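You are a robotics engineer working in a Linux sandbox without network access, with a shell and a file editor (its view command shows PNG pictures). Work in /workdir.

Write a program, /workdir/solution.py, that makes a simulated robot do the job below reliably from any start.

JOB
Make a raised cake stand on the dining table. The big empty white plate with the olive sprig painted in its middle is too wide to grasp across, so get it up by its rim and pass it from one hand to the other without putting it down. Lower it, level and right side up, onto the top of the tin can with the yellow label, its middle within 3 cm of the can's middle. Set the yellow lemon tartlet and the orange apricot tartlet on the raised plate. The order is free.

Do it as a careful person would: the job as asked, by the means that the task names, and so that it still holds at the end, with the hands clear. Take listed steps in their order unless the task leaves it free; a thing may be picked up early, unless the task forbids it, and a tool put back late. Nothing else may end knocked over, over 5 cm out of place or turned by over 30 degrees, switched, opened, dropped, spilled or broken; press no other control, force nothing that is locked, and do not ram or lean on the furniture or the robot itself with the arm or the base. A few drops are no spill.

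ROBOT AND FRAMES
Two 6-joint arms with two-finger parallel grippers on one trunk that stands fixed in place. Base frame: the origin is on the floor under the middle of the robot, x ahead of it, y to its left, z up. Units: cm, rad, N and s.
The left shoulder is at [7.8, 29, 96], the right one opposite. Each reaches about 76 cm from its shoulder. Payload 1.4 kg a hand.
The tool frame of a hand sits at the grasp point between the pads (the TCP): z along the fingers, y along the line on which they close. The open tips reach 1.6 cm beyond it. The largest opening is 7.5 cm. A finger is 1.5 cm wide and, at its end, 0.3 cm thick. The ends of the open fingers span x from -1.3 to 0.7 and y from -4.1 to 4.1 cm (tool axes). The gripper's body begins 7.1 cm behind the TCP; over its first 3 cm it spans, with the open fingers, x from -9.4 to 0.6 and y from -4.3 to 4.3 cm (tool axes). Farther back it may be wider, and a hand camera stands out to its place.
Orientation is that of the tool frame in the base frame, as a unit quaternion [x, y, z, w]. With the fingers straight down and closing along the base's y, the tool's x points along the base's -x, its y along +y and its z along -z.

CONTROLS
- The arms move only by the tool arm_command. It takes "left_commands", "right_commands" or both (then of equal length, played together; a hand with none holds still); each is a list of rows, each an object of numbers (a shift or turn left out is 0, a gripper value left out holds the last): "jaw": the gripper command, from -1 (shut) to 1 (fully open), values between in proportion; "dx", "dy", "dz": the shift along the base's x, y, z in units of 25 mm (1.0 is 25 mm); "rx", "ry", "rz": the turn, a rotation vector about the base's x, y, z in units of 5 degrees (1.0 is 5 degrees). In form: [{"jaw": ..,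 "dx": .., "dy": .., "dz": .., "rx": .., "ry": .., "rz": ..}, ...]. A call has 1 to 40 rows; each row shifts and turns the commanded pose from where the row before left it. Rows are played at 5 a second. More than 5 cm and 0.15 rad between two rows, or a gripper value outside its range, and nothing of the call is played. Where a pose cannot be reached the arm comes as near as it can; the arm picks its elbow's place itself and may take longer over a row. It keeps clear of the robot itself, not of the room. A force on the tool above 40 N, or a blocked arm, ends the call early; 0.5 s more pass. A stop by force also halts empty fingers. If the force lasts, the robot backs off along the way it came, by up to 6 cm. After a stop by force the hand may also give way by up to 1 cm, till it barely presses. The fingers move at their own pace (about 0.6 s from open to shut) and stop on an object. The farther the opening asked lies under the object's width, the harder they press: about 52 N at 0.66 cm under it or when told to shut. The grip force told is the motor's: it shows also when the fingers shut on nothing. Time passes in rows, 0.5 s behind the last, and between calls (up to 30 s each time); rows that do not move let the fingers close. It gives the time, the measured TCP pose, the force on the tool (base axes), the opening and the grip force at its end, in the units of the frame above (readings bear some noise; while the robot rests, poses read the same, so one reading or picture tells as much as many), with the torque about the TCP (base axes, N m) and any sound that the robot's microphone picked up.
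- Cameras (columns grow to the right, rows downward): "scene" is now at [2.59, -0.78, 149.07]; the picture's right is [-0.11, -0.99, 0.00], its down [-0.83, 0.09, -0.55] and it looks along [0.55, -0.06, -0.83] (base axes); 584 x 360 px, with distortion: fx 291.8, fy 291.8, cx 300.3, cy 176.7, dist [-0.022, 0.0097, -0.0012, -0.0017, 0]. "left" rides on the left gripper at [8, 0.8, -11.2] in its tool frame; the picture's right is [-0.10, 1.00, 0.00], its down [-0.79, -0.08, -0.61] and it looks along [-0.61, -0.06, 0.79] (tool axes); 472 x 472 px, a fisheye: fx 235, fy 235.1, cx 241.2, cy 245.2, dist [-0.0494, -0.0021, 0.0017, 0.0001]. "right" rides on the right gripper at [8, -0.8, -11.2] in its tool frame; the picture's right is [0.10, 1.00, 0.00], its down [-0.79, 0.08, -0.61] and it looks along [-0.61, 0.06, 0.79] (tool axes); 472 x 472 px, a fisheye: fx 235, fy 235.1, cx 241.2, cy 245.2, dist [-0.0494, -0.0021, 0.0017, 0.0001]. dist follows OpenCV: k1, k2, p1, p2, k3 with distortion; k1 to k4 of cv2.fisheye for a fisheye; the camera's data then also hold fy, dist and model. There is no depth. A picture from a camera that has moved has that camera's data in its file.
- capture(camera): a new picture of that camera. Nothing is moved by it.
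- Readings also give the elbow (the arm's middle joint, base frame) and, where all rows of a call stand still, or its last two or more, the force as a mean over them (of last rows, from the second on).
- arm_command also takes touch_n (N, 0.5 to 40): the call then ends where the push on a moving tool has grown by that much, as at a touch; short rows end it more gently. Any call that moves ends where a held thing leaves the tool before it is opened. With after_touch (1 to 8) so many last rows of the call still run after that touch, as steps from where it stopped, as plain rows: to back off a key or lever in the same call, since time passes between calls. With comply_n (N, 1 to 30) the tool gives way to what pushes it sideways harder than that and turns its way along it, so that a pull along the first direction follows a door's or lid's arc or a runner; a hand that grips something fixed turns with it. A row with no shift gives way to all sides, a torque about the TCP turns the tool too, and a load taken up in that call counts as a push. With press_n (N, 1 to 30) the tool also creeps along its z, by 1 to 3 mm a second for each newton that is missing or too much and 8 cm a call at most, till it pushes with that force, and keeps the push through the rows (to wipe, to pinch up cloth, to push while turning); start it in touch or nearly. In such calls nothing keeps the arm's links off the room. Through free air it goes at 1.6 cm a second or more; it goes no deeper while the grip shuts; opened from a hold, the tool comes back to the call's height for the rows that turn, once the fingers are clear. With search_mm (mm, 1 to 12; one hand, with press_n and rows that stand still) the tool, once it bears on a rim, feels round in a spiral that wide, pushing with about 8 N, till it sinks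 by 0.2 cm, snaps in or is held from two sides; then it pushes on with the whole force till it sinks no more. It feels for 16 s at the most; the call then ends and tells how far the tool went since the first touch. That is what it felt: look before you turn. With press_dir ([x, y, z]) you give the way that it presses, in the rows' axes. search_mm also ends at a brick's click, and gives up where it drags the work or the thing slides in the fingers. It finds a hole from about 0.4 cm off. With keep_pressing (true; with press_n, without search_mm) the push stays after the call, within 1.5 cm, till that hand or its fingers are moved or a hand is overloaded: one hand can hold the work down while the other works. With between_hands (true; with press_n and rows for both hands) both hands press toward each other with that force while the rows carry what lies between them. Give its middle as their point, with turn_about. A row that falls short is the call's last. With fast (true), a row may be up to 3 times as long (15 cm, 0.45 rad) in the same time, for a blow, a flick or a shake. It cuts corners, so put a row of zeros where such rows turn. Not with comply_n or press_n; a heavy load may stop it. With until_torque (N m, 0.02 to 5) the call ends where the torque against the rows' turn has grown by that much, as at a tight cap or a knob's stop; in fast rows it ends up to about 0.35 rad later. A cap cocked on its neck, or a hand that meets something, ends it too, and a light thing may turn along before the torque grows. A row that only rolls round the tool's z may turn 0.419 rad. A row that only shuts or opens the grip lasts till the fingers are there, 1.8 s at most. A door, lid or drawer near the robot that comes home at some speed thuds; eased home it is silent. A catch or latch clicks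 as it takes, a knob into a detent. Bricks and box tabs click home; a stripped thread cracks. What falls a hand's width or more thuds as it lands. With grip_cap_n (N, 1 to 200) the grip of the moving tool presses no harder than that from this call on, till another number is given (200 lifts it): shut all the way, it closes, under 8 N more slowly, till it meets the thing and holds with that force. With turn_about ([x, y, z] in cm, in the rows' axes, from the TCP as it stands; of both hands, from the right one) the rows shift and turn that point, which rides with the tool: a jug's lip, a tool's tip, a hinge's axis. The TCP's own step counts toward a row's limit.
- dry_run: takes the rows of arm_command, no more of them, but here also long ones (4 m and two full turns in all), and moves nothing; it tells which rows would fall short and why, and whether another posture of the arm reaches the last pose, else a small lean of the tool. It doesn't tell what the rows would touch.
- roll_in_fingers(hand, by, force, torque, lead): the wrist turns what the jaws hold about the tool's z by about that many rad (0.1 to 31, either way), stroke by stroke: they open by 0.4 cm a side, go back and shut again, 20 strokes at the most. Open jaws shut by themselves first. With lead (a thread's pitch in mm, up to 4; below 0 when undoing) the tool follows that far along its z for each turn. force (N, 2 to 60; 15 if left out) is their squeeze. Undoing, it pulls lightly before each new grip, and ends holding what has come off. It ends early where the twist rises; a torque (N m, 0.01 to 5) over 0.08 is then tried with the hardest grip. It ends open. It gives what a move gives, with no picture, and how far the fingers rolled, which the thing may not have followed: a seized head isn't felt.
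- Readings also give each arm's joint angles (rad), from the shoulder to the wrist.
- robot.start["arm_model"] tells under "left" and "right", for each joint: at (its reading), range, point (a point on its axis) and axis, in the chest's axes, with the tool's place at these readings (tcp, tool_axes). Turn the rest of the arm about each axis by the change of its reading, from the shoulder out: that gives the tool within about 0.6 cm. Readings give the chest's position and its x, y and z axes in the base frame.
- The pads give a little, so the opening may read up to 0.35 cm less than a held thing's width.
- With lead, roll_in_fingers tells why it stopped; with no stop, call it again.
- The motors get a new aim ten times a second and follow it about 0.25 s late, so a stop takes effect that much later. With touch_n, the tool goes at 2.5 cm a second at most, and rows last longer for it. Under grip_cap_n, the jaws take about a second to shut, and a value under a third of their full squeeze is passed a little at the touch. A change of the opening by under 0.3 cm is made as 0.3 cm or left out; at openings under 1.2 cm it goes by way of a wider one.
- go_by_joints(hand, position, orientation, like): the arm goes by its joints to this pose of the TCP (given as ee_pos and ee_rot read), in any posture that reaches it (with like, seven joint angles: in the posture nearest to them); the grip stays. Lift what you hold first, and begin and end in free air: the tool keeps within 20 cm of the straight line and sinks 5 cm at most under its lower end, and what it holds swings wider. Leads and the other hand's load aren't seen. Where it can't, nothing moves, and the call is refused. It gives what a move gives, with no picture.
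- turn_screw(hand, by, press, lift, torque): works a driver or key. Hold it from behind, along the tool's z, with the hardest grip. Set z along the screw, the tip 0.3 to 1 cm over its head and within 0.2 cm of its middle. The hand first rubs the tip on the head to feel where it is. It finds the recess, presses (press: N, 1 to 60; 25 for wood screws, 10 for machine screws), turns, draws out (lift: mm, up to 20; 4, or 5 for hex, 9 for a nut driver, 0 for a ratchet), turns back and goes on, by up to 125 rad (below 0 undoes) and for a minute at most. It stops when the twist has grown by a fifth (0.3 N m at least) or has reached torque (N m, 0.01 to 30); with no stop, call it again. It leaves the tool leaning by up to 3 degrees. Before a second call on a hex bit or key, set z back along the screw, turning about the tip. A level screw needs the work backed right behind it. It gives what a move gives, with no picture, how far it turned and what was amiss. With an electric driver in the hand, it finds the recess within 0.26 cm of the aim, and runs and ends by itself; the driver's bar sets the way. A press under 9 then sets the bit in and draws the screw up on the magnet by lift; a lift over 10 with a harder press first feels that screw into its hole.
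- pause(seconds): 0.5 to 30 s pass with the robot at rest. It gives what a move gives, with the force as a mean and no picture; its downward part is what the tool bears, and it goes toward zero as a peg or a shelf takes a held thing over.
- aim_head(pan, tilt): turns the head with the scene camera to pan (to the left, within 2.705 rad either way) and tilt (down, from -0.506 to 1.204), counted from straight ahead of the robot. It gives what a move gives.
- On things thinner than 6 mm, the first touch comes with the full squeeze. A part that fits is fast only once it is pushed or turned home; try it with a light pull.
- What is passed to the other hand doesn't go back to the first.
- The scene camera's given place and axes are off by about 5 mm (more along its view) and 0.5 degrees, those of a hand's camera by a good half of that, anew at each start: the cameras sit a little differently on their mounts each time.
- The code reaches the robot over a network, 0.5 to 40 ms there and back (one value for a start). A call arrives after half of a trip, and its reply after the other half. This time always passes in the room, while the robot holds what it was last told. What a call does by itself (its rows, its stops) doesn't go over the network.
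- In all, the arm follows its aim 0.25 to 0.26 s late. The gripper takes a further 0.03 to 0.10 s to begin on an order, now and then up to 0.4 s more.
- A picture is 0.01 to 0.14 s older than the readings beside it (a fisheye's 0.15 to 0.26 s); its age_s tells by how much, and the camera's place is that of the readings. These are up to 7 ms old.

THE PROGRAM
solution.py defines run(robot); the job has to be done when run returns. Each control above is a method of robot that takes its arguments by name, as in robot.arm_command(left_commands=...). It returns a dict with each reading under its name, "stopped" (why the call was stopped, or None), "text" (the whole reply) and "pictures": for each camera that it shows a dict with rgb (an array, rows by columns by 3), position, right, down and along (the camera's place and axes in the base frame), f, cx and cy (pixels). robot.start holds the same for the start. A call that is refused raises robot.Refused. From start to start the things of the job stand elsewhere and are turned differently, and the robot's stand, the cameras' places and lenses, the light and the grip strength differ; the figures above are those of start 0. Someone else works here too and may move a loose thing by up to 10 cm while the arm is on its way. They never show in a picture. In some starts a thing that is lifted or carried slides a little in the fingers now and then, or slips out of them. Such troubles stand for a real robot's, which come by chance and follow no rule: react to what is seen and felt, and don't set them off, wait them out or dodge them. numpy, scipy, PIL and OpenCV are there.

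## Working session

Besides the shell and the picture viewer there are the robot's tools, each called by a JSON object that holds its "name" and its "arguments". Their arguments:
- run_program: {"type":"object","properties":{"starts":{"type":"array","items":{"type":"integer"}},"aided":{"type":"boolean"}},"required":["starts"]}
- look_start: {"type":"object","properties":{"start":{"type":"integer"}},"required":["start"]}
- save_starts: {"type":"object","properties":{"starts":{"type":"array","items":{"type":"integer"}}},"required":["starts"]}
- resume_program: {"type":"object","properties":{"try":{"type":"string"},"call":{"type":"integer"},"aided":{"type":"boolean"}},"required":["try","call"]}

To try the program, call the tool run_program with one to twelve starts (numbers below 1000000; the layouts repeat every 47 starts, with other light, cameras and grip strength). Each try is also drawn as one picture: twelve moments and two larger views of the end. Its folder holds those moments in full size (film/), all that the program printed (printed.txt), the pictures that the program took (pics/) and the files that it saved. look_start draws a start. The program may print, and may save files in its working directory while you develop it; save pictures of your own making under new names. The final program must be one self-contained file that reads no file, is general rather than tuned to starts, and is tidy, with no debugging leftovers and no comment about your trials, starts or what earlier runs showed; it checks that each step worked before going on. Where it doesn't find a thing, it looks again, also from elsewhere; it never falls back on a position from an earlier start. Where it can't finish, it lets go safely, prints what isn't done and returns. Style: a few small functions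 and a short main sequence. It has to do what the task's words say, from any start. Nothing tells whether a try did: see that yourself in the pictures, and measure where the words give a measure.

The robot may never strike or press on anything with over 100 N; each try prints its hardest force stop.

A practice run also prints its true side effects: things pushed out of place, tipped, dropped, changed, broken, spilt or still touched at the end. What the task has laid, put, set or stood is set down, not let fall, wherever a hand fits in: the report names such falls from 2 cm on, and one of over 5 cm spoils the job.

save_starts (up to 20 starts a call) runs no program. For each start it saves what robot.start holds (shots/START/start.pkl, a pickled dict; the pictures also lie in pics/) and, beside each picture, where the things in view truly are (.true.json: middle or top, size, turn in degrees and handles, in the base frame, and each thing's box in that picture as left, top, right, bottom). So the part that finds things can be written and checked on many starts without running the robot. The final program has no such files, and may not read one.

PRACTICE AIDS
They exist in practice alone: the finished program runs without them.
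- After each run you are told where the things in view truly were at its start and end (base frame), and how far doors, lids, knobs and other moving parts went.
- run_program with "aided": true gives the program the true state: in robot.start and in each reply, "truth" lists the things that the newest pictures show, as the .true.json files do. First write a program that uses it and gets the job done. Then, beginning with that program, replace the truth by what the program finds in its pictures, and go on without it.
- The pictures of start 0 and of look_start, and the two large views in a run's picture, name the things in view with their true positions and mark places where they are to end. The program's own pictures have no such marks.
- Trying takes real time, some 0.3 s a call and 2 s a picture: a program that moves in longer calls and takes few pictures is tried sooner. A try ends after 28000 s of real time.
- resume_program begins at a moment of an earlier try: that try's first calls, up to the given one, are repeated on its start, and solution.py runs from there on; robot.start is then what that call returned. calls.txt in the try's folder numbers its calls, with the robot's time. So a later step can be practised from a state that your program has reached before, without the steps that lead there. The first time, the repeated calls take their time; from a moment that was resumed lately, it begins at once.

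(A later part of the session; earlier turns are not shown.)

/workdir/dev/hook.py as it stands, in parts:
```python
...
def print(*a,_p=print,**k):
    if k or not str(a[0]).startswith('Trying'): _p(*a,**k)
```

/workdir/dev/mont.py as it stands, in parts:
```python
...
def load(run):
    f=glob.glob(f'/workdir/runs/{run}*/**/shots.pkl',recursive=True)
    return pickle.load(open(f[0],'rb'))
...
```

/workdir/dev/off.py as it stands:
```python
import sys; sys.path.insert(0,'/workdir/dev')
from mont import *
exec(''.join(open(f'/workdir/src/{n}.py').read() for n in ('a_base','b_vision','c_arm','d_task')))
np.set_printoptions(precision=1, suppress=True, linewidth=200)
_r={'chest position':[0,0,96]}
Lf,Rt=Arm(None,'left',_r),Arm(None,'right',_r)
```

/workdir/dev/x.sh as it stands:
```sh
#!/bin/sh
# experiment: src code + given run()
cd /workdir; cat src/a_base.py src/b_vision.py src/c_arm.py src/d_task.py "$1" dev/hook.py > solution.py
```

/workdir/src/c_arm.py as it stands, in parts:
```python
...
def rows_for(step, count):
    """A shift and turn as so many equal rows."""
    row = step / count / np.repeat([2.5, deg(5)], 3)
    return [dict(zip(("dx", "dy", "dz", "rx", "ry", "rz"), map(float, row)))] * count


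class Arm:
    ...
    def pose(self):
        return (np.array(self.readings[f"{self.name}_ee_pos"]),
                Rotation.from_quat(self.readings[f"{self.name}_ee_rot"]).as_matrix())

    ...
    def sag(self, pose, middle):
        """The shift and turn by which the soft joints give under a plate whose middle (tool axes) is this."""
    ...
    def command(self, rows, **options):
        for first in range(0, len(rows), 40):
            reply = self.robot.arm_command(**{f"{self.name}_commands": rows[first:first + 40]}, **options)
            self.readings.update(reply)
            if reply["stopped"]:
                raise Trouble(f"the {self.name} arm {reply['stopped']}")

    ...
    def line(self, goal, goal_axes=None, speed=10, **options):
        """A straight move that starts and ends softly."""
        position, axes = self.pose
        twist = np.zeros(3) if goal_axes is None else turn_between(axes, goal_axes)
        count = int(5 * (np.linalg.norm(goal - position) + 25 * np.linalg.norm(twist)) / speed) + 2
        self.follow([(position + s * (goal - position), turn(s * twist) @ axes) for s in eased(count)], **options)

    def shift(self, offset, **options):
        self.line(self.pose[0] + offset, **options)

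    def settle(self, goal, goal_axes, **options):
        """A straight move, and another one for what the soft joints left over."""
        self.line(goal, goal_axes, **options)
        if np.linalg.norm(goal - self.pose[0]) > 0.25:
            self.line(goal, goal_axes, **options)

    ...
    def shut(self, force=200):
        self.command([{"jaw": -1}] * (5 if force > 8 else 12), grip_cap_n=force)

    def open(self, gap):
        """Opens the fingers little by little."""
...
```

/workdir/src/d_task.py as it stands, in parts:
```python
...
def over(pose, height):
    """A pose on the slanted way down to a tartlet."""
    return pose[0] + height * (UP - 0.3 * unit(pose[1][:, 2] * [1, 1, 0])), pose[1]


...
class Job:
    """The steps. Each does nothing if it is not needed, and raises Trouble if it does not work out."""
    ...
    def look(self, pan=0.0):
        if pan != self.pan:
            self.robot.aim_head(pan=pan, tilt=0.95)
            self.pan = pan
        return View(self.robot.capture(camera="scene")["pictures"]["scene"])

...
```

```bash
cd /workdir && for d in runs/030_* runs/024_* runs/023_*; do echo -n "$d: "; grep -m1 -E "scoop:[0-9]+<.* t[0-9]+ r" $d/log.txt | grep -oE "g[0-9.]+ [0-9]+N" | tr '\n' ' '; grep -m1 -E "take_rim:[0-9]+<.* t[0-9]+ l" $d/log.txt | grep -oE "g[0-9.]+ [0-9]+N"| tr '\n' ' '; echo -n " | ";  grep -E "pick_tartlet:[0-9]+<.* t[0-9]+ l" $d/log.txt | grep -oE "g[34]\.[0-9]+ [0-9]+N" | tr '\n' ' '; echo; done; cat runs/02[5-9]_start0/printed.txt
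```

```text
runs/030_start56: g3.02 0N g5.4 0N  | g4.32 5N g4.32 5N g3.24 5N g3.24 6N 
runs/030_start58: g3.03 0N g5.34 0N  | g4.35 7N g4.35 7N g3.67 6N g3.67 6N 
runs/030_start60: g3.04 0N g5.36 0N  | g4.32 6N g4.29 4N g3.25 7N g3.25 7N 
runs/030_start61: g3.01 0N g5.42 0N  | g4.3 5N g4.3 5N g4.04 2N g4.04 2N 
runs/030_start63: g2.94 0N g5.45 0N  | g4.32 6N g4.32 5N g4.05 2N g4.05 2N 
runs/030_start64: g3.02 0N g5.42 0N  | g4.28 5N g4.28 5N g4.01 2N g4.01 2N 
runs/030_start76: g3.06 0N g5.4 0N  | g4.29 5N g4.29 5N g4.02 2N g4.02 2N 
runs/030_start78: g3.04 0N g5.42 0N  | g4.3 6N g4.3 6N g4.03 2N g4.03 2N 
runs/030_start80: g2.97 0N g5.38 0N  | g4.29 6N g4.29 6N g3.76 5N g3.76 5N 
runs/030_start82: g3.0 0N g5.4 0N  | g4.27 4N g4.27 5N g4.01 2N g4.01 2N 
runs/030_start87: g2.96 0N g5.43 0N  | g4.29 6N g4.29 4N g4.03 2N g3.74 4N 
runs/030_start88: g2.96 0N g5.43 0N  | g4.32 6N g4.32 5N g3.8 4N g3.8 4N 
runs/024_start12: g3.06 0N g5.37 0N  | g4.52 1N g4.52 1N g3.77 3N g3.77 3N 
runs/024_start24: g3.01 0N g5.42 0N  | g4.37 6N g4.37 6N g4.03 2N g4.03 3N 
runs/024_start27: g3.0 0N g5.38 0N  | g4.29 6N g4.29 6N 
runs/024_start28: g3.05 0N g5.45 0N  | g4.29 4N g4.29 4N g4.13 1N g4.13 2N 
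runs/024_start29: g3.02 0N g5.39 0N  | g4.29 6N g4.29 6N g4.06 1N g4.06 2N 
runs/024_start31: g3.04 0N g5.43 0N  | g4.29 6N g4.29 6N g4.03 2N g4.03 2N 
runs/024_start33: g3.04 0N g5.45 0N  | g4.29 6N g4.29 6N g4.03 3N g4.03 2N 
runs/024_start45: g3.03 0N g5.36 0N  | g4.3 5N g4.3 5N g3.81 4N g3.81 4N 
runs/023_start0: g3.02 0N g5.36 0N  | g4.36 6N g4.36 6N g4.03 2N g4.03 2N 
runs/023_start19: g2.94 0N g5.43 0N  | g4.32 6N g4.32 6N g3.87 3N g3.87 3N 
runs/023_start3: g3.02 0N g5.4 0N  | g4.29 5N g4.29 5N g4.03 1N g4.03 2N 
runs/023_start4: g3.02 0N g5.42 0N  | g4.32 5N g4.32 6N g3.79 4N g3.79 4N 
runs/023_start6: g3.04 0N g5.36 0N  | g4.25 3N g4.25 4N g4.0 2N g4.0 2N 
runs/023_start8: g3.05 0N g5.38 0N  | g4.31 5N g4.31 6N g3.79 4N g3.79 4N 
7.5 1 [(2.7, 4.54, 1.3), (4.1, 4.54, 1.6), (5.4, 4.54, 1.2), (6.8, 4.54, 1.7)]
7.5 1.5 [(2.7, 4.54, 0.6), (4.1, 4.54, 1.2), (5.4, 4.54, 1.2), (6.8, 4.54, 1.1)]
7.5 2 [(2.7, 4.54, 1.5), (4.1, 4.54, 1.3), (5.4, 4.54, 1.6), (6.8, 4.54, 0.7)]
5.2 1 [(1.1, 4.46, 2.5), (2.5, 4.46, 2.4), (3.8, 4.46, 2.4), (5.2, 4.46, 2.5)]
5.2 1.5 [(1.1, 4.39, 5.6), (2.5, 4.39, 5.1), (3.8, 4.39, 5.3), (5.2, 4.39, 5.2)]
5.2 2 [(1.0, 4.46, 2.9), (2.4, 4.46, 2.5), (3.7, 4.46, 2.9), (5.1, 4.46, 2.4)]
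12 | 2 | 4.9s 4.54 1.3>1.6 | 5.0s 4.46 3.0>2.6 | 4.9s 4.43 2.8>3.4 | 4.4s 4.46 2.1>2.1 | 4.1s 4.5 1.7>1.5 | 4.0s 4.46 2.2>2.6
1 | 2 | 2.7s 4.5 1.7>1.5 | 2.8s 4.39 5.0>5.2 | 2.7s 4.39 4.9>4.9 | 2.2s 4.46 3.1>3.2 | 1.9s 4.43 4.5>4.1 | 2.0s 4.43 4.4>5.0
1 | 1 | 2.8s 4.54 0.8>1.2 | 2.7s 4.46 3.1>2.5 | 2.6s 4.43 2.9>3.4 | 2.3s 4.43 4.4>4.2 | 2.0s 4.54 1.4>0.8 | 1.9s 4.46 2.1>2.1
1 | 3 | 2.8s 4.32 10.4>7.9 | 2.7s 4.46 2.5>2.2 | 3.0s 4.39 5.7>5.1 | 2.1s 4.46 3.4>3.2 | 2.0s 4.39 5.9>5.3 | 1.7s 4.43 3.6>3.4
1 | 4 | 2.9s 4.36 6.1>6.6 | 2.8s 4.43 4.0>3.6 | 2.7s 4.43 3.8>3.5 | 2.2s 4.39 11.0>6.7 | 1.9s 4.39 6.3>5.5 | 1.8s 4.46 2.9>2.9
12 | 1 | 4.9s 4.5 1.8>1.8 | 4.8s 4.46 3.1>3.2 | 4.9s 4.43 3.8>3.7 | 4.4s 4.46 3.1>2.7 | 4.1s 4.5 1.6>1.0 | 4.0s 4.46 2.6>3.0
2.5 | 4.54 1.3>4.36 7.0 | 4.5 2.3>4.5 1.9 | 4.36 5.8>4.36 5.8 | 4.43 4.0>4.43 3.5 | 4.54 0.3>4.36 6.1 | 4.43 3.6>4.43 3.3 | 4.46 2.1>4.46 1.7 | 4.25 7.8>4.36 6.4
3.5 | 4.43 3.1>4.43 3.8 | 4.46 2.2>4.46 2.0 | 4.43 3.5>4.43 3.7 | 4.46 2.2>4.39 4.3 | 4.54 1.5>4.36 5.4 | 4.43 3.3>4.43 3.2 | 4.46 2.4>4.46 2.4 | 4.25 19.0>4.36 6.8
4.6 (4.54, 1.3) 4.61 0.0
4.5 (4.54, 1.3) 4.54 0.7
4.4 (4.54, 1.3) 4.46 2.9
4.3 (4.43, 4.1) 4.39 5.4
uncaught the left arm stopped in row 5 (left hand): the held thing left the tool; the commanded pose is now the measured one
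3.28 42.6
joints allow a turn about the tool's z of: [2.094, -2.094]
chest position: [0.01, -0.0, 96.0]
chest axes: [[1.0, 0.0, -0.0001], [0.0, 1.0, 0.0001], [0.0001, -0.0001, 1.0]]
head pan, tilt: [0.0, 0.948]
```

```bash
cd /workdir && cat > dev/x3.py <<'E'
def run(robot):
    job=Job(robot); arm=job.left
    for aim in (3.95,):
        t=job.readings['clock']
        arm.command([{"jaw": aim/3.75-1}]*12, grip_cap_n=2); a=(round(job.readings['clock']-t,1),arm.gap,job.readings['left_grip_force'])
        arm.command([{}]*4); print(aim,a,arm.gap,job.readings['left_grip_force'])
    arm.line(*over(arm.pose,17),speed=8)
    print(arm.gap,job.readings['left_grip_force'])
    arm.look()
    arm.shift(np.array([-10,10,5.]),speed=14)
    print(arm.gap,job.readings['left_grip_force'])
    for _ in range(6):
        job.readings.update(robot.pause(seconds=3)); print(arm.gap,job.readings['left_grip_force'],end='; ')
    arm.look()
E
dev/x.sh dev/x3.py
```

```text
(no output)
```

{"name": "resume_program", "arguments": {"try": "030_start60", "call": 91, "aided": true}}

```text
start 60: the program ran to its end; ended at 149 s after 1 calls; force stops 0; side effects: apricot tartlet is still touched; dinner plate is still touched; picture: runs/033_start60/film.png
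truly, at the start (base frame, cm): dinner plate middle [58.1, -44.4, 77.4], turned 82.0 degrees; can of fruit middle [61.3, -13.5, 82.2], turned -25.0 degrees; lemon tartlet middle [47.7, 5.4, 78.1], turned -37.0 degrees; apricot tartlet middle [58.2, 11.9, 78.8], turned -166.0 degrees
truly, at the end (base frame, cm): dinner plate middle [52.3, -28.9, 91.9], turned 86.0 degrees; can of fruit middle [61.3, -13.5, 82.2], turned -25.0 degrees; lemon tartlet middle [55.6, -26.5, 93.2], turned -82.0 degrees; apricot tartlet middle [57.3, 2.0, 78.8], turned -163.0 degrees; flower jug middle [95.1, 24.6, 86.6], turned 130.0 degrees; wire napkin holder middle [83.0, 39.5, 81.1], turned 166.0 degrees
uncaught the left arm stopped in row 6 (left hand): the held thing left the tool; the commanded pose is now the measured one
```

{"name": "resume_program", "arguments": {"try": "030_start56", "call": 75, "aided": true}}

```text
start 56: the program ran to its end; ended at 124 s after 1 calls; force stops 0; side effects: apricot tartlet is still touched; dinner plate is still touched; picture: runs/034_start56/film.png
truly, at the start (base frame, cm): dinner plate middle [52.8, -37.1, 77.4], turned 176.0 degrees; can of fruit middle [60.0, -15.5, 82.2], turned 46.0 degrees; lemon tartlet middle [63.6, 1.5, 78.1], turned 36.0 degrees; apricot tartlet middle [62.5, 10.7, 78.8], turned 143.0 degrees
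truly, at the end (base frame, cm): dinner plate middle [52.9, -28.8, 89.9], turned 161.0 degrees; can of fruit middle [60.0, -15.5, 82.2], turned 46.0 degrees; lemon tartlet middle [56.0, -25.6, 91.2], turned -29.0 degrees; apricot tartlet middle [62.4, 10.1, 78.8], turned 143.0 degrees; wire napkin holder middle [83.0, 39.5, 81.1], turned 166.0 degrees; white napkin middle [83.0, 39.4, 77.8], its own corners [[92.3, 45.0, 77.7], [91.7, 45.2, 77.8], [91.7, 44.7, 77.9], [91.8, 44.5, 78.0]], 27% lying open; flower jug middle [95.1, 24.6, 86.6], turned 130.0 degrees
uncaught the left arm stopped in row 6 (left hand): the held thing left the tool; the commanded pose is now the measured one
```

```bash
cd /workdir && cat dev/inhand.py; for d in runs/030_* runs/024_* runs/023_*; do echo "== $d"; python3 dev/inhand.py $(basename $d) 2>&1 | grep -i apr | head -1; done
```

```text
from tv import *
for run in sys.argv[1:]:
    S=load(run+'/..' if 0 else run) if 0 else pickle.load(open(f'/workdir/runs/{run}/shots.pkl','rb')); out=[]; last=None
    for i,s in enumerate(S):
        t=[t for t in s['truth'] or [] if t['name'].startswith('din')]
        if not t or s['cam']!='scene': continue
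        st=s['state']
        for h in ('left','right'):
            if 0.1<st[h+'_finger_gap']<1.2:
                p=np.array(st[h+'_ee_pos']); R=Rotation.from_quat(st[h+'_ee_rot']).as_matrix(); c=np.array(t[0]['centre'])
                hd=np.degrees(np.arctan2(R[1,2],R[0,2])); v=(h[0],round(float(apart(c,p)),1),round(t[0]['yaw']-hd),st[h+'_finger_gap'])
                if last is None or v[0]!=last[0] or abs(v[1]-last[1])>.35 or abs(v[2]-last[2])>2 or abs(v[3]-last[3])>.05:
                    out.append(f"{s['tag'].split()[0]} t{st['clock']:.0f} {v[0]} r{v[1]} y{v[2]} g{v[3]}"); last=v
                break
    print(run,' | '.join(out))
== runs/030_start56
== runs/030_start58
== runs/030_start60
== runs/030_start61
== runs/030_start63
== runs/030_start64
== runs/030_start76
== runs/030_start78
== runs/030_start80
== runs/030_start82
== runs/030_start87
== runs/030_start88
== runs/024_start12
== runs/024_start24
== runs/024_start27
== runs/024_start28
== runs/024_start29
== runs/024_start31
== runs/024_start33
== runs/024_start45
== runs/023_start0
== runs/023_start19
== runs/023_start3
== runs/023_start4
== runs/023_start6
== runs/023_start8
```

```bash
cd /workdir && cat > dev/x3.py <<'E'
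def run(robot):
    job=Job(robot); arm=job.left
    arm.look(); job.look()
    arm.command([{"jaw": 4.8/3.75-1}]*3, grip_cap_n=2)
    arm.look()
    arm.shut(2.0); print(arm.gap,job.readings['left_grip_force'])
    arm.look()
    arm.line(*over(arm.pose,17),speed=8)
    print(arm.gap,job.readings['left_grip_force'])
    arm.look(); job.look()
E
dev/x.sh dev/x3.py; cat dev/show.py | head -40; grep -n "pick_tartlet:78[0-9]\|pick_tartlet:779" runs/030_start61/log.txt runs/030_start63/log.txt runs/030_start58/log.txt
```

```text
from off import *
# usage: show.py RUN:idx ... [-l]  draws the logged fits (refitted with current code if -r)
ims=[]
for a in sys.argv[1:]:
    if a[0]=='-': continue
    run,idx=a.split(':'); S=pickle.load(open(glob.glob(f'/workdir/runs/{run}*/shots.pkl')[0],'rb'))
    for i in map(int,idx.split(',')):
        s=S[i]; v=View(s['pic']); im=s['pic']['rgb'].copy(); t=''
        for name,seen,args,k in s.get('fits',[])[-1:]:
            e=fit(v,name,*args,**k) if '-r' in sys.argv else Seen(*seen)
            if '-l' in sys.argv: im=np.repeat((np.clip(v.likeness(name,e.foot),0,1)*255).astype(np.uint8)[...,None],3,2).copy()
            for p in v.project(outline(v,name,e.foot,e.axis,60)@tipping(e.axis).T+e.foot): cv2.circle(im,tuple(map(int,np.round(p))),1,(255,0,0),-1)
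            t=f'q{e.quality:.2f}'
        if s['cam']=='scene': im=im[:,56:528]
        ims.append(label(im,f"{run} {i} {t}"))
mont(ims,3)
runs/030_start61/log.txt:58:#36 pick_tartlet:779<serve:807 t54 l [50.9  4.5 79.6] [-29  44   0] F[-3  2  2] g7.5 0N 
runs/030_start61/log.txt:59:#37 pick_tartlet:779<serve:807 t55 l [51.2  4.4 79.6] [-29  44   0] F[-4  2  2] g7.5 0N 
runs/030_start61/log.txt:60:#38 pick_tartlet:780<serve:807 t60 l [51.3  4.3 79.6] [-29  44   0] F[-3  2  1] g4.3 5N 
runs/030_start61/log.txt:61:#39 pick_tartlet:784<serve:807 t64 l [46.4  7.  94.7] [-29  46   0] F[ 0  0 -3] g4.3 5N 
runs/030_start61/log.txt:117:#71 pick_tartlet:779<serve:807 t110 l [71.5 23.5 80.4] [-5 39  0] F[-8  0  1] g7.5 0N 
runs/030_start61/log.txt:118:#72 pick_tartlet:779<serve:807 t111 l [72.  23.4 80.9] [-5 38  0] F[-8  2  1] g7.5 0N 
runs/030_start61/log.txt:119:#73 pick_tartlet:780<serve:807 t116 l [72.1 23.3 81. ] [-5 37  0] F[-5  1  1] g4.04 2N 
runs/030_start61/log.txt:120:#74 pick_tartlet:784<serve:807 t119 l [66.6 23.8 95.4] [-5 40  0] F[ 0  0 -2] g4.04 2N 
runs/030_start63/log.txt:55:#34 pick_tartlet:779<serve:807 t51 l [55.  23.7 77.7] [-8 45  0] F[-5  0  2] g7.51 0N 
runs/030_start63/log.txt:56:#35 pick_tartlet:779<serve:807 t52 l [55.7 23.7 78. ] [-8 44  0] F[-1  0  2] g7.51 0N 
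runs/030_start63/log.txt:57:#36 pick_tartlet:780<serve:807 t57 l [55.9 23.7 78. ] [-8 43  0] F[-2  0  0] g4.32 6N 
runs/030_start63/log.txt:58:#37 pick_tartlet:784<serve:807 t60 l [50.  24.5 93.4] [-8 45  0] F[ 0 -1 -2] g4.32 5N 
runs/030_start63/log.txt:112:#68 pick_tartlet:779<serve:807 t109 l [71.  11.8 79.2] [-15  38   0] F[-9  2  1] g7.48 0N 
runs/030_start63/log.txt:113:#69 pick_tartlet:780<serve:807 t114 l [71.3 11.7 79.3] [-15  37   0] F[-1  1  1] g4.05 2N 
runs/030_start63/log.txt:114:#70 pick_tartlet:784<serve:807 t118 l [65.8 13.2 94.1] [-15  40   0] F[ 2 -1 -2] g4.05 2N 
runs/030_start58/log.txt:57:#35 pick_tartlet:779<serve:807 t51 l [53.4 26.3 77.7] [-6 44  0] F[-3  0  3] g7.51 0N 
runs/030_start58/log.txt:58:#36 pick_tartlet:780<serve:807 t56 l [53.6 26.2 77.8] [-6 44  0] F[-1 -1  1] g4.35 7N 
runs/030_start58/log.txt:59:#37 pick_tartlet:784<serve:807 t60 l [48.  26.8 93.5] [-7 45  0] F[ 0  0 -3] g4.35 7N 
runs/030_start58/log.txt:125:#73 pick_tartlet:779<serve:807 t112 l [63.6  5.8 78.3] [-24  45   0] F[-6  1  2] g7.45 0N 
runs/030_start58/log.txt:126:#74 pick_tartlet:779<serve:807 t114 l [64.2  5.6 78.8] [-24  44   0] F[-6  2  2] g7.45 0N 
runs/030_start58/log.txt:127:#75 pick_tartlet:780<serve:807 t119 l [64.3  5.5 78.9] [-24  43   0] F[-6  2  1] g3.67 6N 
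runs/030_start58/log.txt:128:#76 pick_tartlet:784<serve:807 t123 l [59.   7.9 93.9] [-24  46   0] F[ 0 -1 -2] g3.67 6N 
```

{"name": "resume_program", "arguments": {"try": "030_start60", "call": 91, "aided": true}}

```text
start 60: the program ran to its end; ended at 155 s after 10 calls; force stops 0; side effects: apricot tartlet is still touched; dinner plate is still touched; picture: runs/035_start60/film.png
truly, at the start (base frame, cm): dinner plate middle [58.1, -44.4, 77.4], turned 82.0 degrees; can of fruit middle [61.3, -13.5, 82.2], turned -25.0 degrees; lemon tartlet middle [47.7, 5.4, 78.1], turned -37.0 degrees; apricot tartlet middle [58.2, 11.9, 78.8], turned -166.0 degrees
truly, at the end (base frame, cm): dinner plate middle [52.7, -28.5, 95.5], turned 88.0 degrees; can of fruit middle [61.3, -13.5, 82.2], turned -25.0 degrees; lemon tartlet middle [55.8, -25.9, 97.1], turned -80.0 degrees; apricot tartlet middle [52.4, 4.3, 94.2], turned -163.0 degrees
3.72 4.5
3.72 5.0
```

{"name": "resume_program", "arguments": {"try": "030_start56", "call": 75, "aided": true}}

```text
start 56: the program ran to its end; ended at 131 s after 10 calls; force stops 0; side effects: apricot tartlet is still touched; dinner plate is still touched; picture: runs/036_start56/film.png
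truly, at the start (base frame, cm): dinner plate middle [52.8, -37.1, 77.4], turned 176.0 degrees; can of fruit middle [60.0, -15.5, 82.2], turned 46.0 degrees; lemon tartlet middle [63.6, 1.5, 78.1], turned 36.0 degrees; apricot tartlet middle [62.5, 10.7, 78.8], turned 143.0 degrees
truly, at the end (base frame, cm): dinner plate middle [53.8, -28.4, 94.6], turned 163.0 degrees; can of fruit middle [60.0, -15.5, 82.2], turned 46.0 degrees; lemon tartlet middle [56.6, -25.1, 96.2], turned -27.0 degrees; apricot tartlet middle [57.4, 11.9, 93.9], turned 143.0 degrees; wire napkin holder middle [83.0, 39.5, 81.1], turned 166.0 degrees; white napkin middle [83.0, 39.4, 77.8], its own corners [[92.3, 45.0, 77.7], [91.7, 45.2, 77.8], [91.7, 44.7, 77.9], [91.8, 44.5, 78.0]], 27% lying open; flower jug middle [95.1, 24.6, 86.6], turned 130.0 degrees; flower bunch middle [96.9, 22.5, 101.9], turned 180.0 degrees
4.0 2.1
4.0 1.4
```

```bash
cd /workdir && python3 - <<'E'
import pickle,cv2,numpy as np
ims=[]
for run in('035_start60','036_start56'):
    S=pickle.load(open(f'runs/{run}/shots.pkl','rb'))
    row=[]
    for s in S:
        if s['cam']=='left':
            im=s['pic']['rgb'][150:390,120:360]
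            row.append(cv2.resize(im,None,fx=1.7,fy=1.7,interpolation=cv2.INTER_CUBIC))
    ims.append(np.hstack(row))
cv2.imwrite('dev/v.png',np.vstack(ims)[...,::-1])
E
```

```text
(no output)
```

View /workdir/dev/v.png

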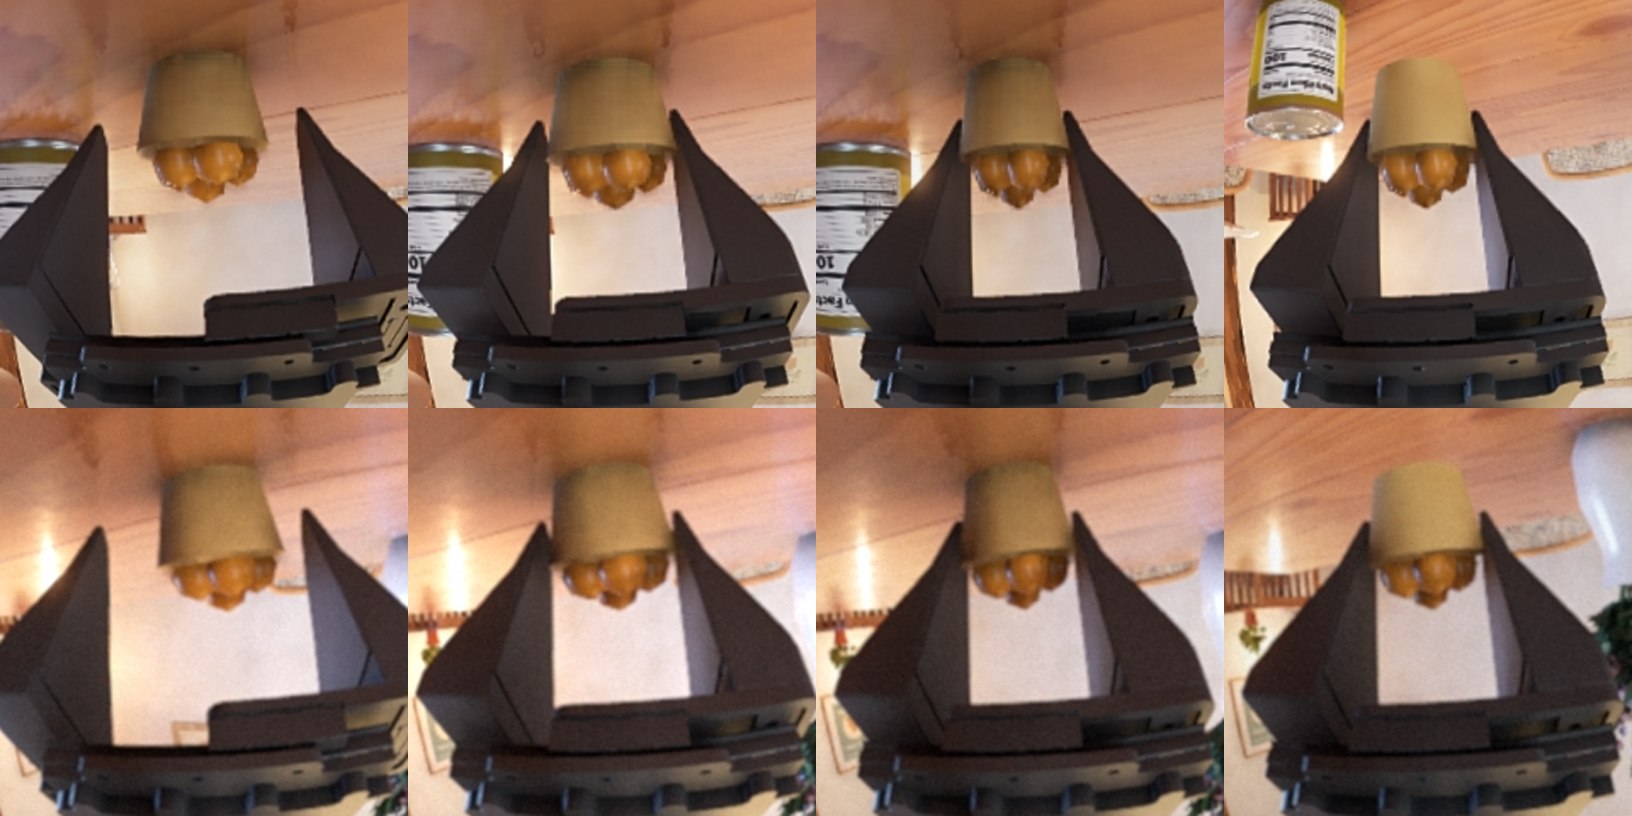

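```bash
cd /workdir && cat > dev/x3.py <<'E'
def run(robot):
    job=Job(robot); arm=job.left
    def go(aim,n=1,**k):
        r=robot.arm_command(left_commands=[{"jaw": aim/3.75-1, **k.pop('row',{})}]*n,**k); job.readings.update(r)
        s=f"{r['left_finger_gap']}/{r['left_grip_force']}"+(' STOP' if r['stopped'] else '')
        return s
    for aim in (4.3,4.2,4.1,4.0,4.2,4.1,4.0,3.9):
        a=go(5.2,2); b=go(aim,3); c=go(aim,3,row={'dz':0.001})
        print(aim,a,b,c, round(job.readings['right_ee_pos'][2],1))
E
dev/x.sh dev/x3.py
```

```text
(no output)
```

{"name": "resume_program", "arguments": {"try": "030_start60", "call": 91, "aided": true}}

```text
start 60: the program ran to its end; ended at 177 s after 24 calls; force stops 0; side effects: apricot tartlet is still touched; dinner plate is still touched; picture: runs/037_start60/film.png
truly, at the start (base frame, cm): dinner plate middle [58.1, -44.4, 77.4], turned 82.0 degrees; can of fruit middle [61.3, -13.5, 82.2], turned -25.0 degrees; lemon tartlet middle [47.7, 5.4, 78.1], turned -37.0 degrees; apricot tartlet middle [58.2, 11.9, 78.8], turned -166.0 degrees
truly, at the end (base frame, cm): dinner plate middle [50.2, -30.0, 84.2], turned 80.0 degrees; can of fruit middle [61.3, -13.5, 82.2], turned -25.0 degrees; lemon tartlet middle [54.1, -27.9, 84.7], turned -89.0 degrees; apricot tartlet middle [57.3, 2.0, 78.8], turned -161.0 degrees; flower jug middle [95.1, 24.6, 86.6], turned 130.0 degrees; wire napkin holder middle [83.0, 39.5, 81.1], turned 166.0 degrees
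4.3 5.12/0.1 4.21/0.4 4.21/1.0 95.9
4.2 5.23/0.1 4.24/0.9 4.24/1.0 95.9
4.1 5.25/0.1 4.11/0.7 STOP 4.11/0.6 93.2
4.0 5.2/0.0 3.95/1.1 STOP 3.95/1.4 90.3
4.2 5.25/0.1 4.06/0.6 4.06/0.5 90.3
4.1 5.15/0.0 3.98/0.8 3.98/0.8 90.3
4.0 5.17/0.1 3.98/1.6 STOP 3.98/1.3 87.5
3.9 5.2/0.0 3.93/0.5 3.93/2.0 87.5
```

```bash
cd /workdir && cat > dev/x3.py <<'E'
def run(robot):
    job=Job(robot); arm=job.left
    def fmt(r): 
        job.readings.update(r)
        return f"t{r['clock']:.1f} {r['left_finger_gap']}/{r['left_grip_force']}"+(' STOP' if r['stopped'] else '')
    def go(aim,n=1,**k):
        return fmt(robot.arm_command(left_commands=[{"jaw": aim/3.75-1, **k.pop('row',{})}]*n,**k))
    for aim in (4.0,3.9,4.0,3.9,4.0,3.9):
        a=go(6.5,2); b=go(aim,1,row={'dz':0.02},grip_cap_n=2); c=fmt(robot.pause(seconds=3)); d=fmt(robot.arm_command(left_commands=[{'dz':0.02},{'dz':-0.04},{}]))
        print(aim,a,'|',b,'|',c,'|',d, round(job.readings['right_ee_pos'][2],1))
E
dev/x.sh dev/x3.py
```

```text
(no output)
```

{"name": "resume_program", "arguments": {"try": "030_start60", "call": 91, "aided": true}}

```text
start 60: the program ran to its end; ended at 191 s after 24 calls; force stops 0; side effects: apricot tartlet is still touched; dinner plate is still touched; picture: runs/038_start60/film.png
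truly, at the start (base frame, cm): dinner plate middle [58.1, -44.4, 77.4], turned 82.0 degrees; can of fruit middle [61.3, -13.5, 82.2], turned -25.0 degrees; lemon tartlet middle [47.7, 5.4, 78.1], turned -37.0 degrees; apricot tartlet middle [58.2, 11.9, 78.8], turned -166.0 degrees
truly, at the end (base frame, cm): dinner plate middle [51.5, -29.4, 88.1], turned 83.0 degrees; can of fruit middle [61.3, -13.5, 82.2], turned -25.0 degrees; lemon tartlet middle [55.1, -27.2, 89.1], turned -85.0 degrees; apricot tartlet middle [57.4, 2.0, 78.8], turned -163.0 degrees; flower jug middle [95.1, 24.6, 86.6], turned 130.0 degrees; wire napkin holder middle [83.0, 39.5, 81.1], turned 166.0 degrees
4.0 t146.0 6.32/0.1 | t148.1 4.21/1.2 | t151.6 3.85/3.2 | t152.5 3.85/3.8 STOP 93.2
3.9 t153.6 6.45/0.0 | t155.7 4.08/5.8 | t159.2 4.0/1.8 | t160.3 4.0/2.3 93.2
4.0 t161.5 6.5/0.1 | t163.8 4.13/1.2 | t167.3 4.03/0.7 | t168.4 4.03/1.1 93.2
3.9 t169.5 6.53/0.1 | t171.8 3.9/2.5 | t175.3 3.87/1.8 | t175.8 3.87/1.6 STOP 93.2
4.0 t176.9 6.47/0.1 | t179.0 4.08/0.4 | t182.5 4.03/0.4 | t183.7 4.03/0.6 90.3
3.9 t184.8 6.55/0.0 | t186.9 3.9/2.5 | t190.4 3.87/2.1 | t190.9 3.87/1.0 STOP 90.3
```

```bash
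cd /workdir && cat > dev/x3.py <<'E'
import time
def run(robot):
    job=Job(robot); arm=job.left
    r=robot.dry_run(left_commands=[{}]); print(list(r)[:8])
    r=robot.arm_command(left_commands=[{"jaw":-1,'dz':0.12}],grip_cap_n=2); print(r['clock'],r['left_finger_gap'],r['left_grip_force'])
    for i in range(26):
        time.sleep(0.07)
        r=robot._r.capture(camera='left')
        print(r.get('clock'),r.get('left_finger_gap'),r.get('left_grip_force'),end=' | ')
E
dev/x.sh dev/x3.py
```

```text
(no output)
```

{"name": "resume_program", "arguments": {"try": "030_start60", "call": 91, "aided": true}}

```text
start 60: the program ran to its end; ended at 148 s after 28 calls; force stops 0; side effects: apricot tartlet broken; apricot tartlet is still touched; dinner plate is still touched; picture: runs/039_start60/film.png
truly, at the start (base frame, cm): dinner plate middle [58.1, -44.4, 77.4], turned 82.0 degrees; can of fruit middle [61.3, -13.5, 82.2], turned -25.0 degrees; lemon tartlet middle [47.7, 5.4, 78.1], turned -37.0 degrees; apricot tartlet middle [58.2, 11.9, 78.8], turned -166.0 degrees
truly, at the end (base frame, cm): dinner plate middle [52.7, -28.5, 95.5], turned 88.0 degrees; can of fruit middle [61.3, -13.5, 82.2], turned -25.0 degrees; lemon tartlet middle [55.8, -25.9, 97.1], turned -80.0 degrees; apricot tartlet middle [57.3, 2.1, 78.8], turned -162.0 degrees; flower jug middle [95.1, 24.6, 86.6], turned 130.0 degrees; wire napkin holder middle [83.0, 39.5, 81.1], turned 166.0 degrees
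['stopped', 'text', 'every row is in reach', 'truth', 'pictures']
145.5 6.32 0.1
None None None | None None None | None None None | None None None | None None None | None None None | None None None | None None None | None None None | None None None | None None None | None None None | None None None | None None None | None None None | None None None | None None None | None None None | None None None | None None None | None None None | None None None | None None None | None None None | None None None | None None None |
```

```bash
cd /workdir && cat > dev/x3.py <<'E'
def run(robot):
    job=Job(robot); arm=job.left
    def go(aim,n=1,**k):
        r=robot.arm_command(left_commands=[{"jaw": aim/3.75-1}]*n,**k)
        return f"{r['left_finger_gap']}/{r['left_grip_force']}"+('STOP' if r['stopped'] else '')
    for cap in (1,2):
        for pres in ((4.6,4.7,4.8,4.9,5.0,5.1,5.2,5.3),(7.5,7.4,7.3,7.2,6.5,6.4,6.3,6.2)):
            out=[]
            for pre in pres:
                go(7.5,1,grip_cap_n=200); a=go(pre,1); b=go(0,1,grip_cap_n=cap); c=go(0,8)
                out.append(f"{a.split('/')[0]}>{b}>{c}")
            print(cap,' | '.join(out))
E
dev/x.sh dev/x3.py
```

```text
(no output)
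```

{"name": "resume_program", "arguments": {"try": "030_start60", "call": 91, "aided": true}}

```text
start 60: the program ran to its end; ended at 338 s after 128 calls; force stops 0; side effects: apricot tartlet broken; apricot tartlet is still touched; dinner plate is still touched; picture: runs/040_start60/film.png
truly, at the start (base frame, cm): dinner plate middle [58.1, -44.4, 77.4], turned 82.0 degrees; can of fruit middle [61.3, -13.5, 82.2], turned -25.0 degrees; lemon tartlet middle [47.7, 5.4, 78.1], turned -37.0 degrees; apricot tartlet middle [58.2, 11.9, 78.8], turned -166.0 degrees
truly, at the end (base frame, cm): dinner plate middle [52.7, -28.5, 95.5], turned 88.0 degrees; can of fruit middle [61.3, -13.5, 82.2], turned -25.0 degrees; lemon tartlet middle [55.8, -25.8, 97.1], turned -80.0 degrees; apricot tartlet middle [57.6, 1.7, 78.8], turned -162.0 degrees; flower jug middle [95.1, 24.6, 86.6], turned 130.0 degrees
1 4.6>4.32/0.7>4.21/1.0 | 4.71>4.32/0.0>3.48/19.2 | 4.76>4.08/0.8>4.08/0.9 | 4.89>3.9/4.8>3.85/3.0 | 4.99>4.03/2.2>4.03/1.5 | 5.1>4.11/0.7>4.11/0.5 | 5.2>4.21/0.7>3.85/2.1 | 5.3>4.06/1.9>4.03/1.5
1 7.49>4.21/0.6>3.85/2.7 | 7.46>4.08/0.6>4.08/0.5 | 7.46>4.11/13.4>3.25/5.8 | 7.2>3.9/1.0>3.46/3.9 | 6.45>3.8/0.9>3.8/1.3 | 6.4>3.61/2.3>3.61/1.9 | 6.29>3.74/0.8>3.77/1.3 | 6.16>3.77/1.1>3.77/1.6
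2 4.58>3.74/2.7>3.72/1.1 | 4.71>3.82/0.9>3.38/4.2 | 4.81>3.64/6.6>3.56/2.7 | 4.86>3.67/5.1>3.61/2.1 | 4.99>3.35/15.5>3.22/6.3 | 5.1>3.64/8.1>3.54/2.6 | 5.2>3.61/5.9>3.56/2.6 | 5.25>3.69/1.3>3.69/1.4
2 7.49>3.67/7.9>3.56/2.7 | 7.46>3.59/6.2>3.51/3.4 | 7.49>3.67/6.7>3.56/2.3 | 7.18>3.82/12.6>3.51/2.7 | 6.5>3.64/12.1>3.46/3.1 | 6.37>3.51/3.6>3.51/3.4 | 6.29>3.56/1.8>3.56/2.0 | 6.16>3.3/14.9>3.17/6.4
```

```bash
cd /workdir
cat > dev/x3.py <<'E'
def run(robot):
    job=Job(robot); arm=job.left
    def go(aim,n=1,**k):
        r=robot.arm_command(left_commands=[{"jaw": aim/3.75-1}]*n+[{}],**k); job.readings.update(r)
        return f"{aim:.2f}:{r['left_finger_gap']}/{r['left_grip_force']}"+('STOP' if r['stopped'] else '')
    for d in (0.05,0.1,0.14,0.16,0.2,-0.05,-0.1,-0.14,-0.16,-0.2):
        go(7.0,1,grip_cap_n=200); print(d,go(6.0),go(6.0+d),go(6.0+2*d),go(6.0+3*d))
    print(arm.pose[0])
    print(go(4.7),go(4.35),go(4.0),arm.pose[0],go(4.08),arm.pose[0])
    arm.line(*over(arm.pose,17),speed=8)
    print(arm.gap,job.readings['left_grip_force'])
    arm.look()
    for k in (1,-1,1,-1):
        arm.shift(k*np.array([-10,10,5.]),speed=20)
        print(arm.gap,job.readings['left_grip_force'],end='; ')
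    arm.look()
E
dev/x.sh dev/x3.py
```

```text
(no output)
```

{"name": "resume_program", "arguments": {"try": "030_start60", "call": 91, "aided": true}}

```text
start 60: the program ran to its end; ended at 210 s after 61 calls; force stops 0; side effects: apricot tartlet is still touched; dinner plate is still touched; picture: runs/041_start60/film.png
truly, at the start (base frame, cm): dinner plate middle [58.1, -44.4, 77.4], turned 82.0 degrees; can of fruit middle [61.3, -13.5, 82.2], turned -25.0 degrees; lemon tartlet middle [47.7, 5.4, 78.1], turned -37.0 degrees; apricot tartlet middle [58.2, 11.9, 78.8], turned -166.0 degrees
truly, at the end (base frame, cm): dinner plate middle [52.7, -28.5, 95.5], turned 88.0 degrees; can of fruit middle [61.3, -13.5, 82.2], turned -25.0 degrees; lemon tartlet middle [55.8, -25.9, 97.1], turned -80.0 degrees; apricot tartlet middle [52.6, 4.2, 95.5], turned -163.0 degrees
0.05 6.00:6.01/0.1 6.05:6.01/0.0 6.10:6.01/0.1 6.15:6.01/0.0
0.1 6.00:6.01/0.0 6.10:6.01/0.0 6.20:6.29/0.1 6.30:6.29/0.1
0.14 6.00:6.01/0.1 6.14:6.01/0.0 6.28:6.29/0.0 6.42:6.29/0.0
0.16 6.00:6.01/0.1 6.16:6.01/0.2 6.32:6.29/0.1 6.48:6.6/0.1
0.2 6.00:6.01/0.1 6.20:6.29/0.0 6.40:6.29/0.1 6.60:6.6/0.2
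-0.05 6.00:6.01/0.0 5.95:6.01/0.0 5.90:6.01/0.1 5.85:6.01/0.0
-0.1 6.00:6.01/0.1 5.90:6.01/0.1 5.80:5.69/0.0 5.70:5.69/0.1
-0.14 6.00:6.01/0.1 5.86:6.01/0.0 5.72:5.69/0.1 5.58:5.69/0.1
-0.16 6.00:6.01/0.0 5.84:6.01/0.2 5.68:5.69/0.0 5.52:5.69/0.0
-0.2 6.00:6.01/0.0 5.80:5.69/0.0 5.60:5.69/0.1 5.40:5.41/0.0
[57.2  1.2 80.3]
4.70:4.71/0.1 4.35:4.13/1.2 4.00:3.72/35.7 [57.2  1.2 80.4] 4.08:4.06/0.9 [57.3  1.2 80.4]
4.06 0.8
4.06 1.0; 4.06 0.4; 4.06 0.9; 4.06 0.5;
```

```bash
cd /workdir && cat > dev/x3.py <<'E'
AIMS=(4.05,)*8+(3.95,)*8
def run(robot):
    job=Job(robot); arm=job.left; z=job.right.pose[0][2]
    def go(aim,n=1,**k):
        r=robot.arm_command(left_commands=[{"jaw": aim/3.75-1}]*n+[{}],**k); job.readings.update(r)
        s=f"{r['left_finger_gap']}/{r['left_grip_force']}"+('STOP' if r['stopped'] else '')
        if r['stopped']: job.right.command(rows_for(-job.right.sag(job.right.pose,np.array([0,0,9.7])),4))
        return s
    for i,aim in enumerate(AIMS):
        pre=(5.0,7.5)[i%2]
        go(pre,grip_cap_n=200); print(pre,aim,go(aim),go(aim,3),go(aim,3),arm.pose[0][2],round(job.right.pose[0][2]-z,1))
E
dev/x.sh dev/x3.py
```

```text
(no output)
```

{"name": "resume_program", "arguments": {"try": "030_start60", "call": 91, "aided": true}}

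```text
start 60: the program ran to its end; ended at 245 s after 80 calls; force stops 0; side effects: apricot tartlet broken; apricot tartlet is still touched; dinner plate is still touched; picture: runs/042_start60/film.png
truly, at the start (base frame, cm): dinner plate middle [58.1, -44.4, 77.4], turned 82.0 degrees; can of fruit middle [61.3, -13.5, 82.2], turned -25.0 degrees; lemon tartlet middle [47.7, 5.4, 78.1], turned -37.0 degrees; apricot tartlet middle [58.2, 11.9, 78.8], turned -166.0 degrees
truly, at the end (base frame, cm): dinner plate middle [54.0, -32.8, 81.7], turned 66.0 degrees; can of fruit middle [61.3, -13.5, 82.2], turned -25.0 degrees; lemon tartlet middle [66.2, -41.2, 78.1], turned -99.0 degrees; apricot tartlet middle [57.4, 2.0, 78.8], turned -162.0 degrees; flower jug middle [95.1, 24.6, 86.6], turned 130.0 degrees; wire napkin holder middle [83.0, 39.5, 81.1], turned 166.0 degrees
5.0 4.05 3.98/1.7STOP 3.98/1.9 3.98/2.1 80.51 -0.6
7.5 4.05 4.0/1.9STOP 4.0/1.8 4.0/2.5 80.52 -1.0
5.0 4.05 3.9/3.3STOP 3.9/2.6 3.9/2.8 80.54 -1.5
7.5 4.05 3.9/2.6STOP 3.9/2.7 3.9/2.8 80.55 -2.2
5.0 4.05 4.03/1.0STOP 4.03/2.2 4.03/1.9 80.57 -3.2
7.5 4.05 3.95/2.8STOP 3.95/2.5 3.95/2.4 80.59 -4.3
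5.0 4.05 3.93/2.5STOP 3.93/2.4 3.93/2.6 80.6 -5.0
7.5 4.05 3.9/1.9STOP 3.9/3.4 3.9/2.7 80.62 -5.9
5.0 3.95 3.72/4.1STOP 3.9/3.0 3.9/2.8 80.61 -6.7
7.5 3.95 3.77/3.9STOP 3.98/1.4 3.98/0.7 80.69 -7.5
5.0 3.95 3.82/1.8STOP 3.8/1.5 3.8/1.3 80.7 -8.4
7.5 3.95 3.8/1.7STOP 3.8/1.7 3.8/1.3 80.7 -9.2
5.0 3.95 3.82/1.2STOP 3.8/1.6 3.8/1.8 80.7 -9.7
7.5 3.95 3.82/1.4STOP 3.82/1.2 3.82/1.5 80.7 -10.2
5.0 3.95 3.93/1.6STOP 3.93/1.0 3.93/1.0 80.71 -10.8
7.5 3.95 3.82/1.7STOP 3.82/1.8 3.82/1.8 80.72 -11.0
```

```bash
cd /workdir
cat > dev/x3.py <<'E'
AIM=4.15
def run(robot):
    job=Job(robot); arm=job.left; home=job.right.pose; out=[]
    def go(aim,n=1,**k):
        r=robot.arm_command(left_commands=[{"jaw": aim/3.75-1}]*n+[{}],**k); job.readings.update(r)
        s=f"{r['left_finger_gap']}/{r['left_grip_force']}"+('S' if r['stopped'] else '')
        if r['stopped']: job.right.settle(*home)
        return s
    for i in range(20):
        pre=(7.5,6.3,7.4,6.2,7.3,6.1,7.2,5.0,4.9,4.8)[i%10]
        go(7.5,grip_cap_n=200); go(pre); out.append(f"{pre}: {go(AIM,1,grip_cap_n=2)} {go(AIM,8)} {go(AIM,8)}")
    print(' | '.join(out))
E
dev/x.sh dev/x3.py
```

```text
(no output)
```

{"name": "resume_program", "arguments": {"try": "030_start60", "call": 91, "aided": true}}

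```text
start 60: the program ran to its end; ended at 343 s after 112 calls; force stops 0; side effects: apricot tartlet is still touched; dinner plate is still touched; picture: runs/043_start60/film.png
truly, at the start (base frame, cm): dinner plate middle [58.1, -44.4, 77.4], turned 82.0 degrees; can of fruit middle [61.3, -13.5, 82.2], turned -25.0 degrees; lemon tartlet middle [47.7, 5.4, 78.1], turned -37.0 degrees; apricot tartlet middle [58.2, 11.9, 78.8], turned -166.0 degrees
truly, at the end (base frame, cm): dinner plate middle [52.8, -28.7, 94.4], turned 87.0 degrees; can of fruit middle [61.3, -13.5, 82.2], turned -25.0 degrees; lemon tartlet middle [55.9, -26.1, 96.0], turned -80.0 degrees; apricot tartlet middle [57.4, 2.0, 78.8], turned -161.0 degrees; flower jug middle [95.1, 24.6, 86.6], turned 130.0 degrees; wire napkin holder middle [83.0, 39.5, 81.1], turned 166.0 degrees
7.5: 4.13/0.9S 4.13/0.6 4.13/0.5 | 6.3: 4.19/0.2S 3.98/0.9 3.98/1.1 | 7.4: 4.16/0.4S 4.16/0.7 4.16/0.0 | 6.2: 4.08/0.3 4.08/0.7 4.08/0.3 | 7.3: 4.16/0.3S 4.16/0.3 4.19/0.5 | 6.1: 4.0/1.3 4.0/0.7 4.0/1.2 | 7.2: 4.19/0.1S 4.19/0.9 4.19/0.3 | 5.0: 4.11/0.8 4.11/0.7 4.11/0.6 | 4.9: 4.03/1.2 4.03/1.1 4.03/0.8 | 4.8: 3.85/3.1S 4.13/0.6 4.13/0.7 | 7.5: 3.98/1.7 3.98/1.1 3.98/1.0 | 6.3: 4.08/0.8 4.08/0.6 4.08/0.8 | 7.4: 4.08/0.6 4.08/0.8 4.08/0.3 | 6.2: 4.11/0.6 4.11/0.6 4.11/0.3 | 7.3: 3.95/1.7 3.98/0.9 3.98/1.1 | 6.1: 4.0/0.6 4.0/1.1 4.0/0.9 | 7.2: 3.95/2.5 3.98/0.9 3.98/1.4 | 5.0: 4.08/0.6 4.08/0.7 4.08/0.7 | 4.9: 4.0/0.5 4.0/0.9 4.0/0.3 | 4.8: 3.95/1.6 3.98/1.2 3.98/1.0
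```

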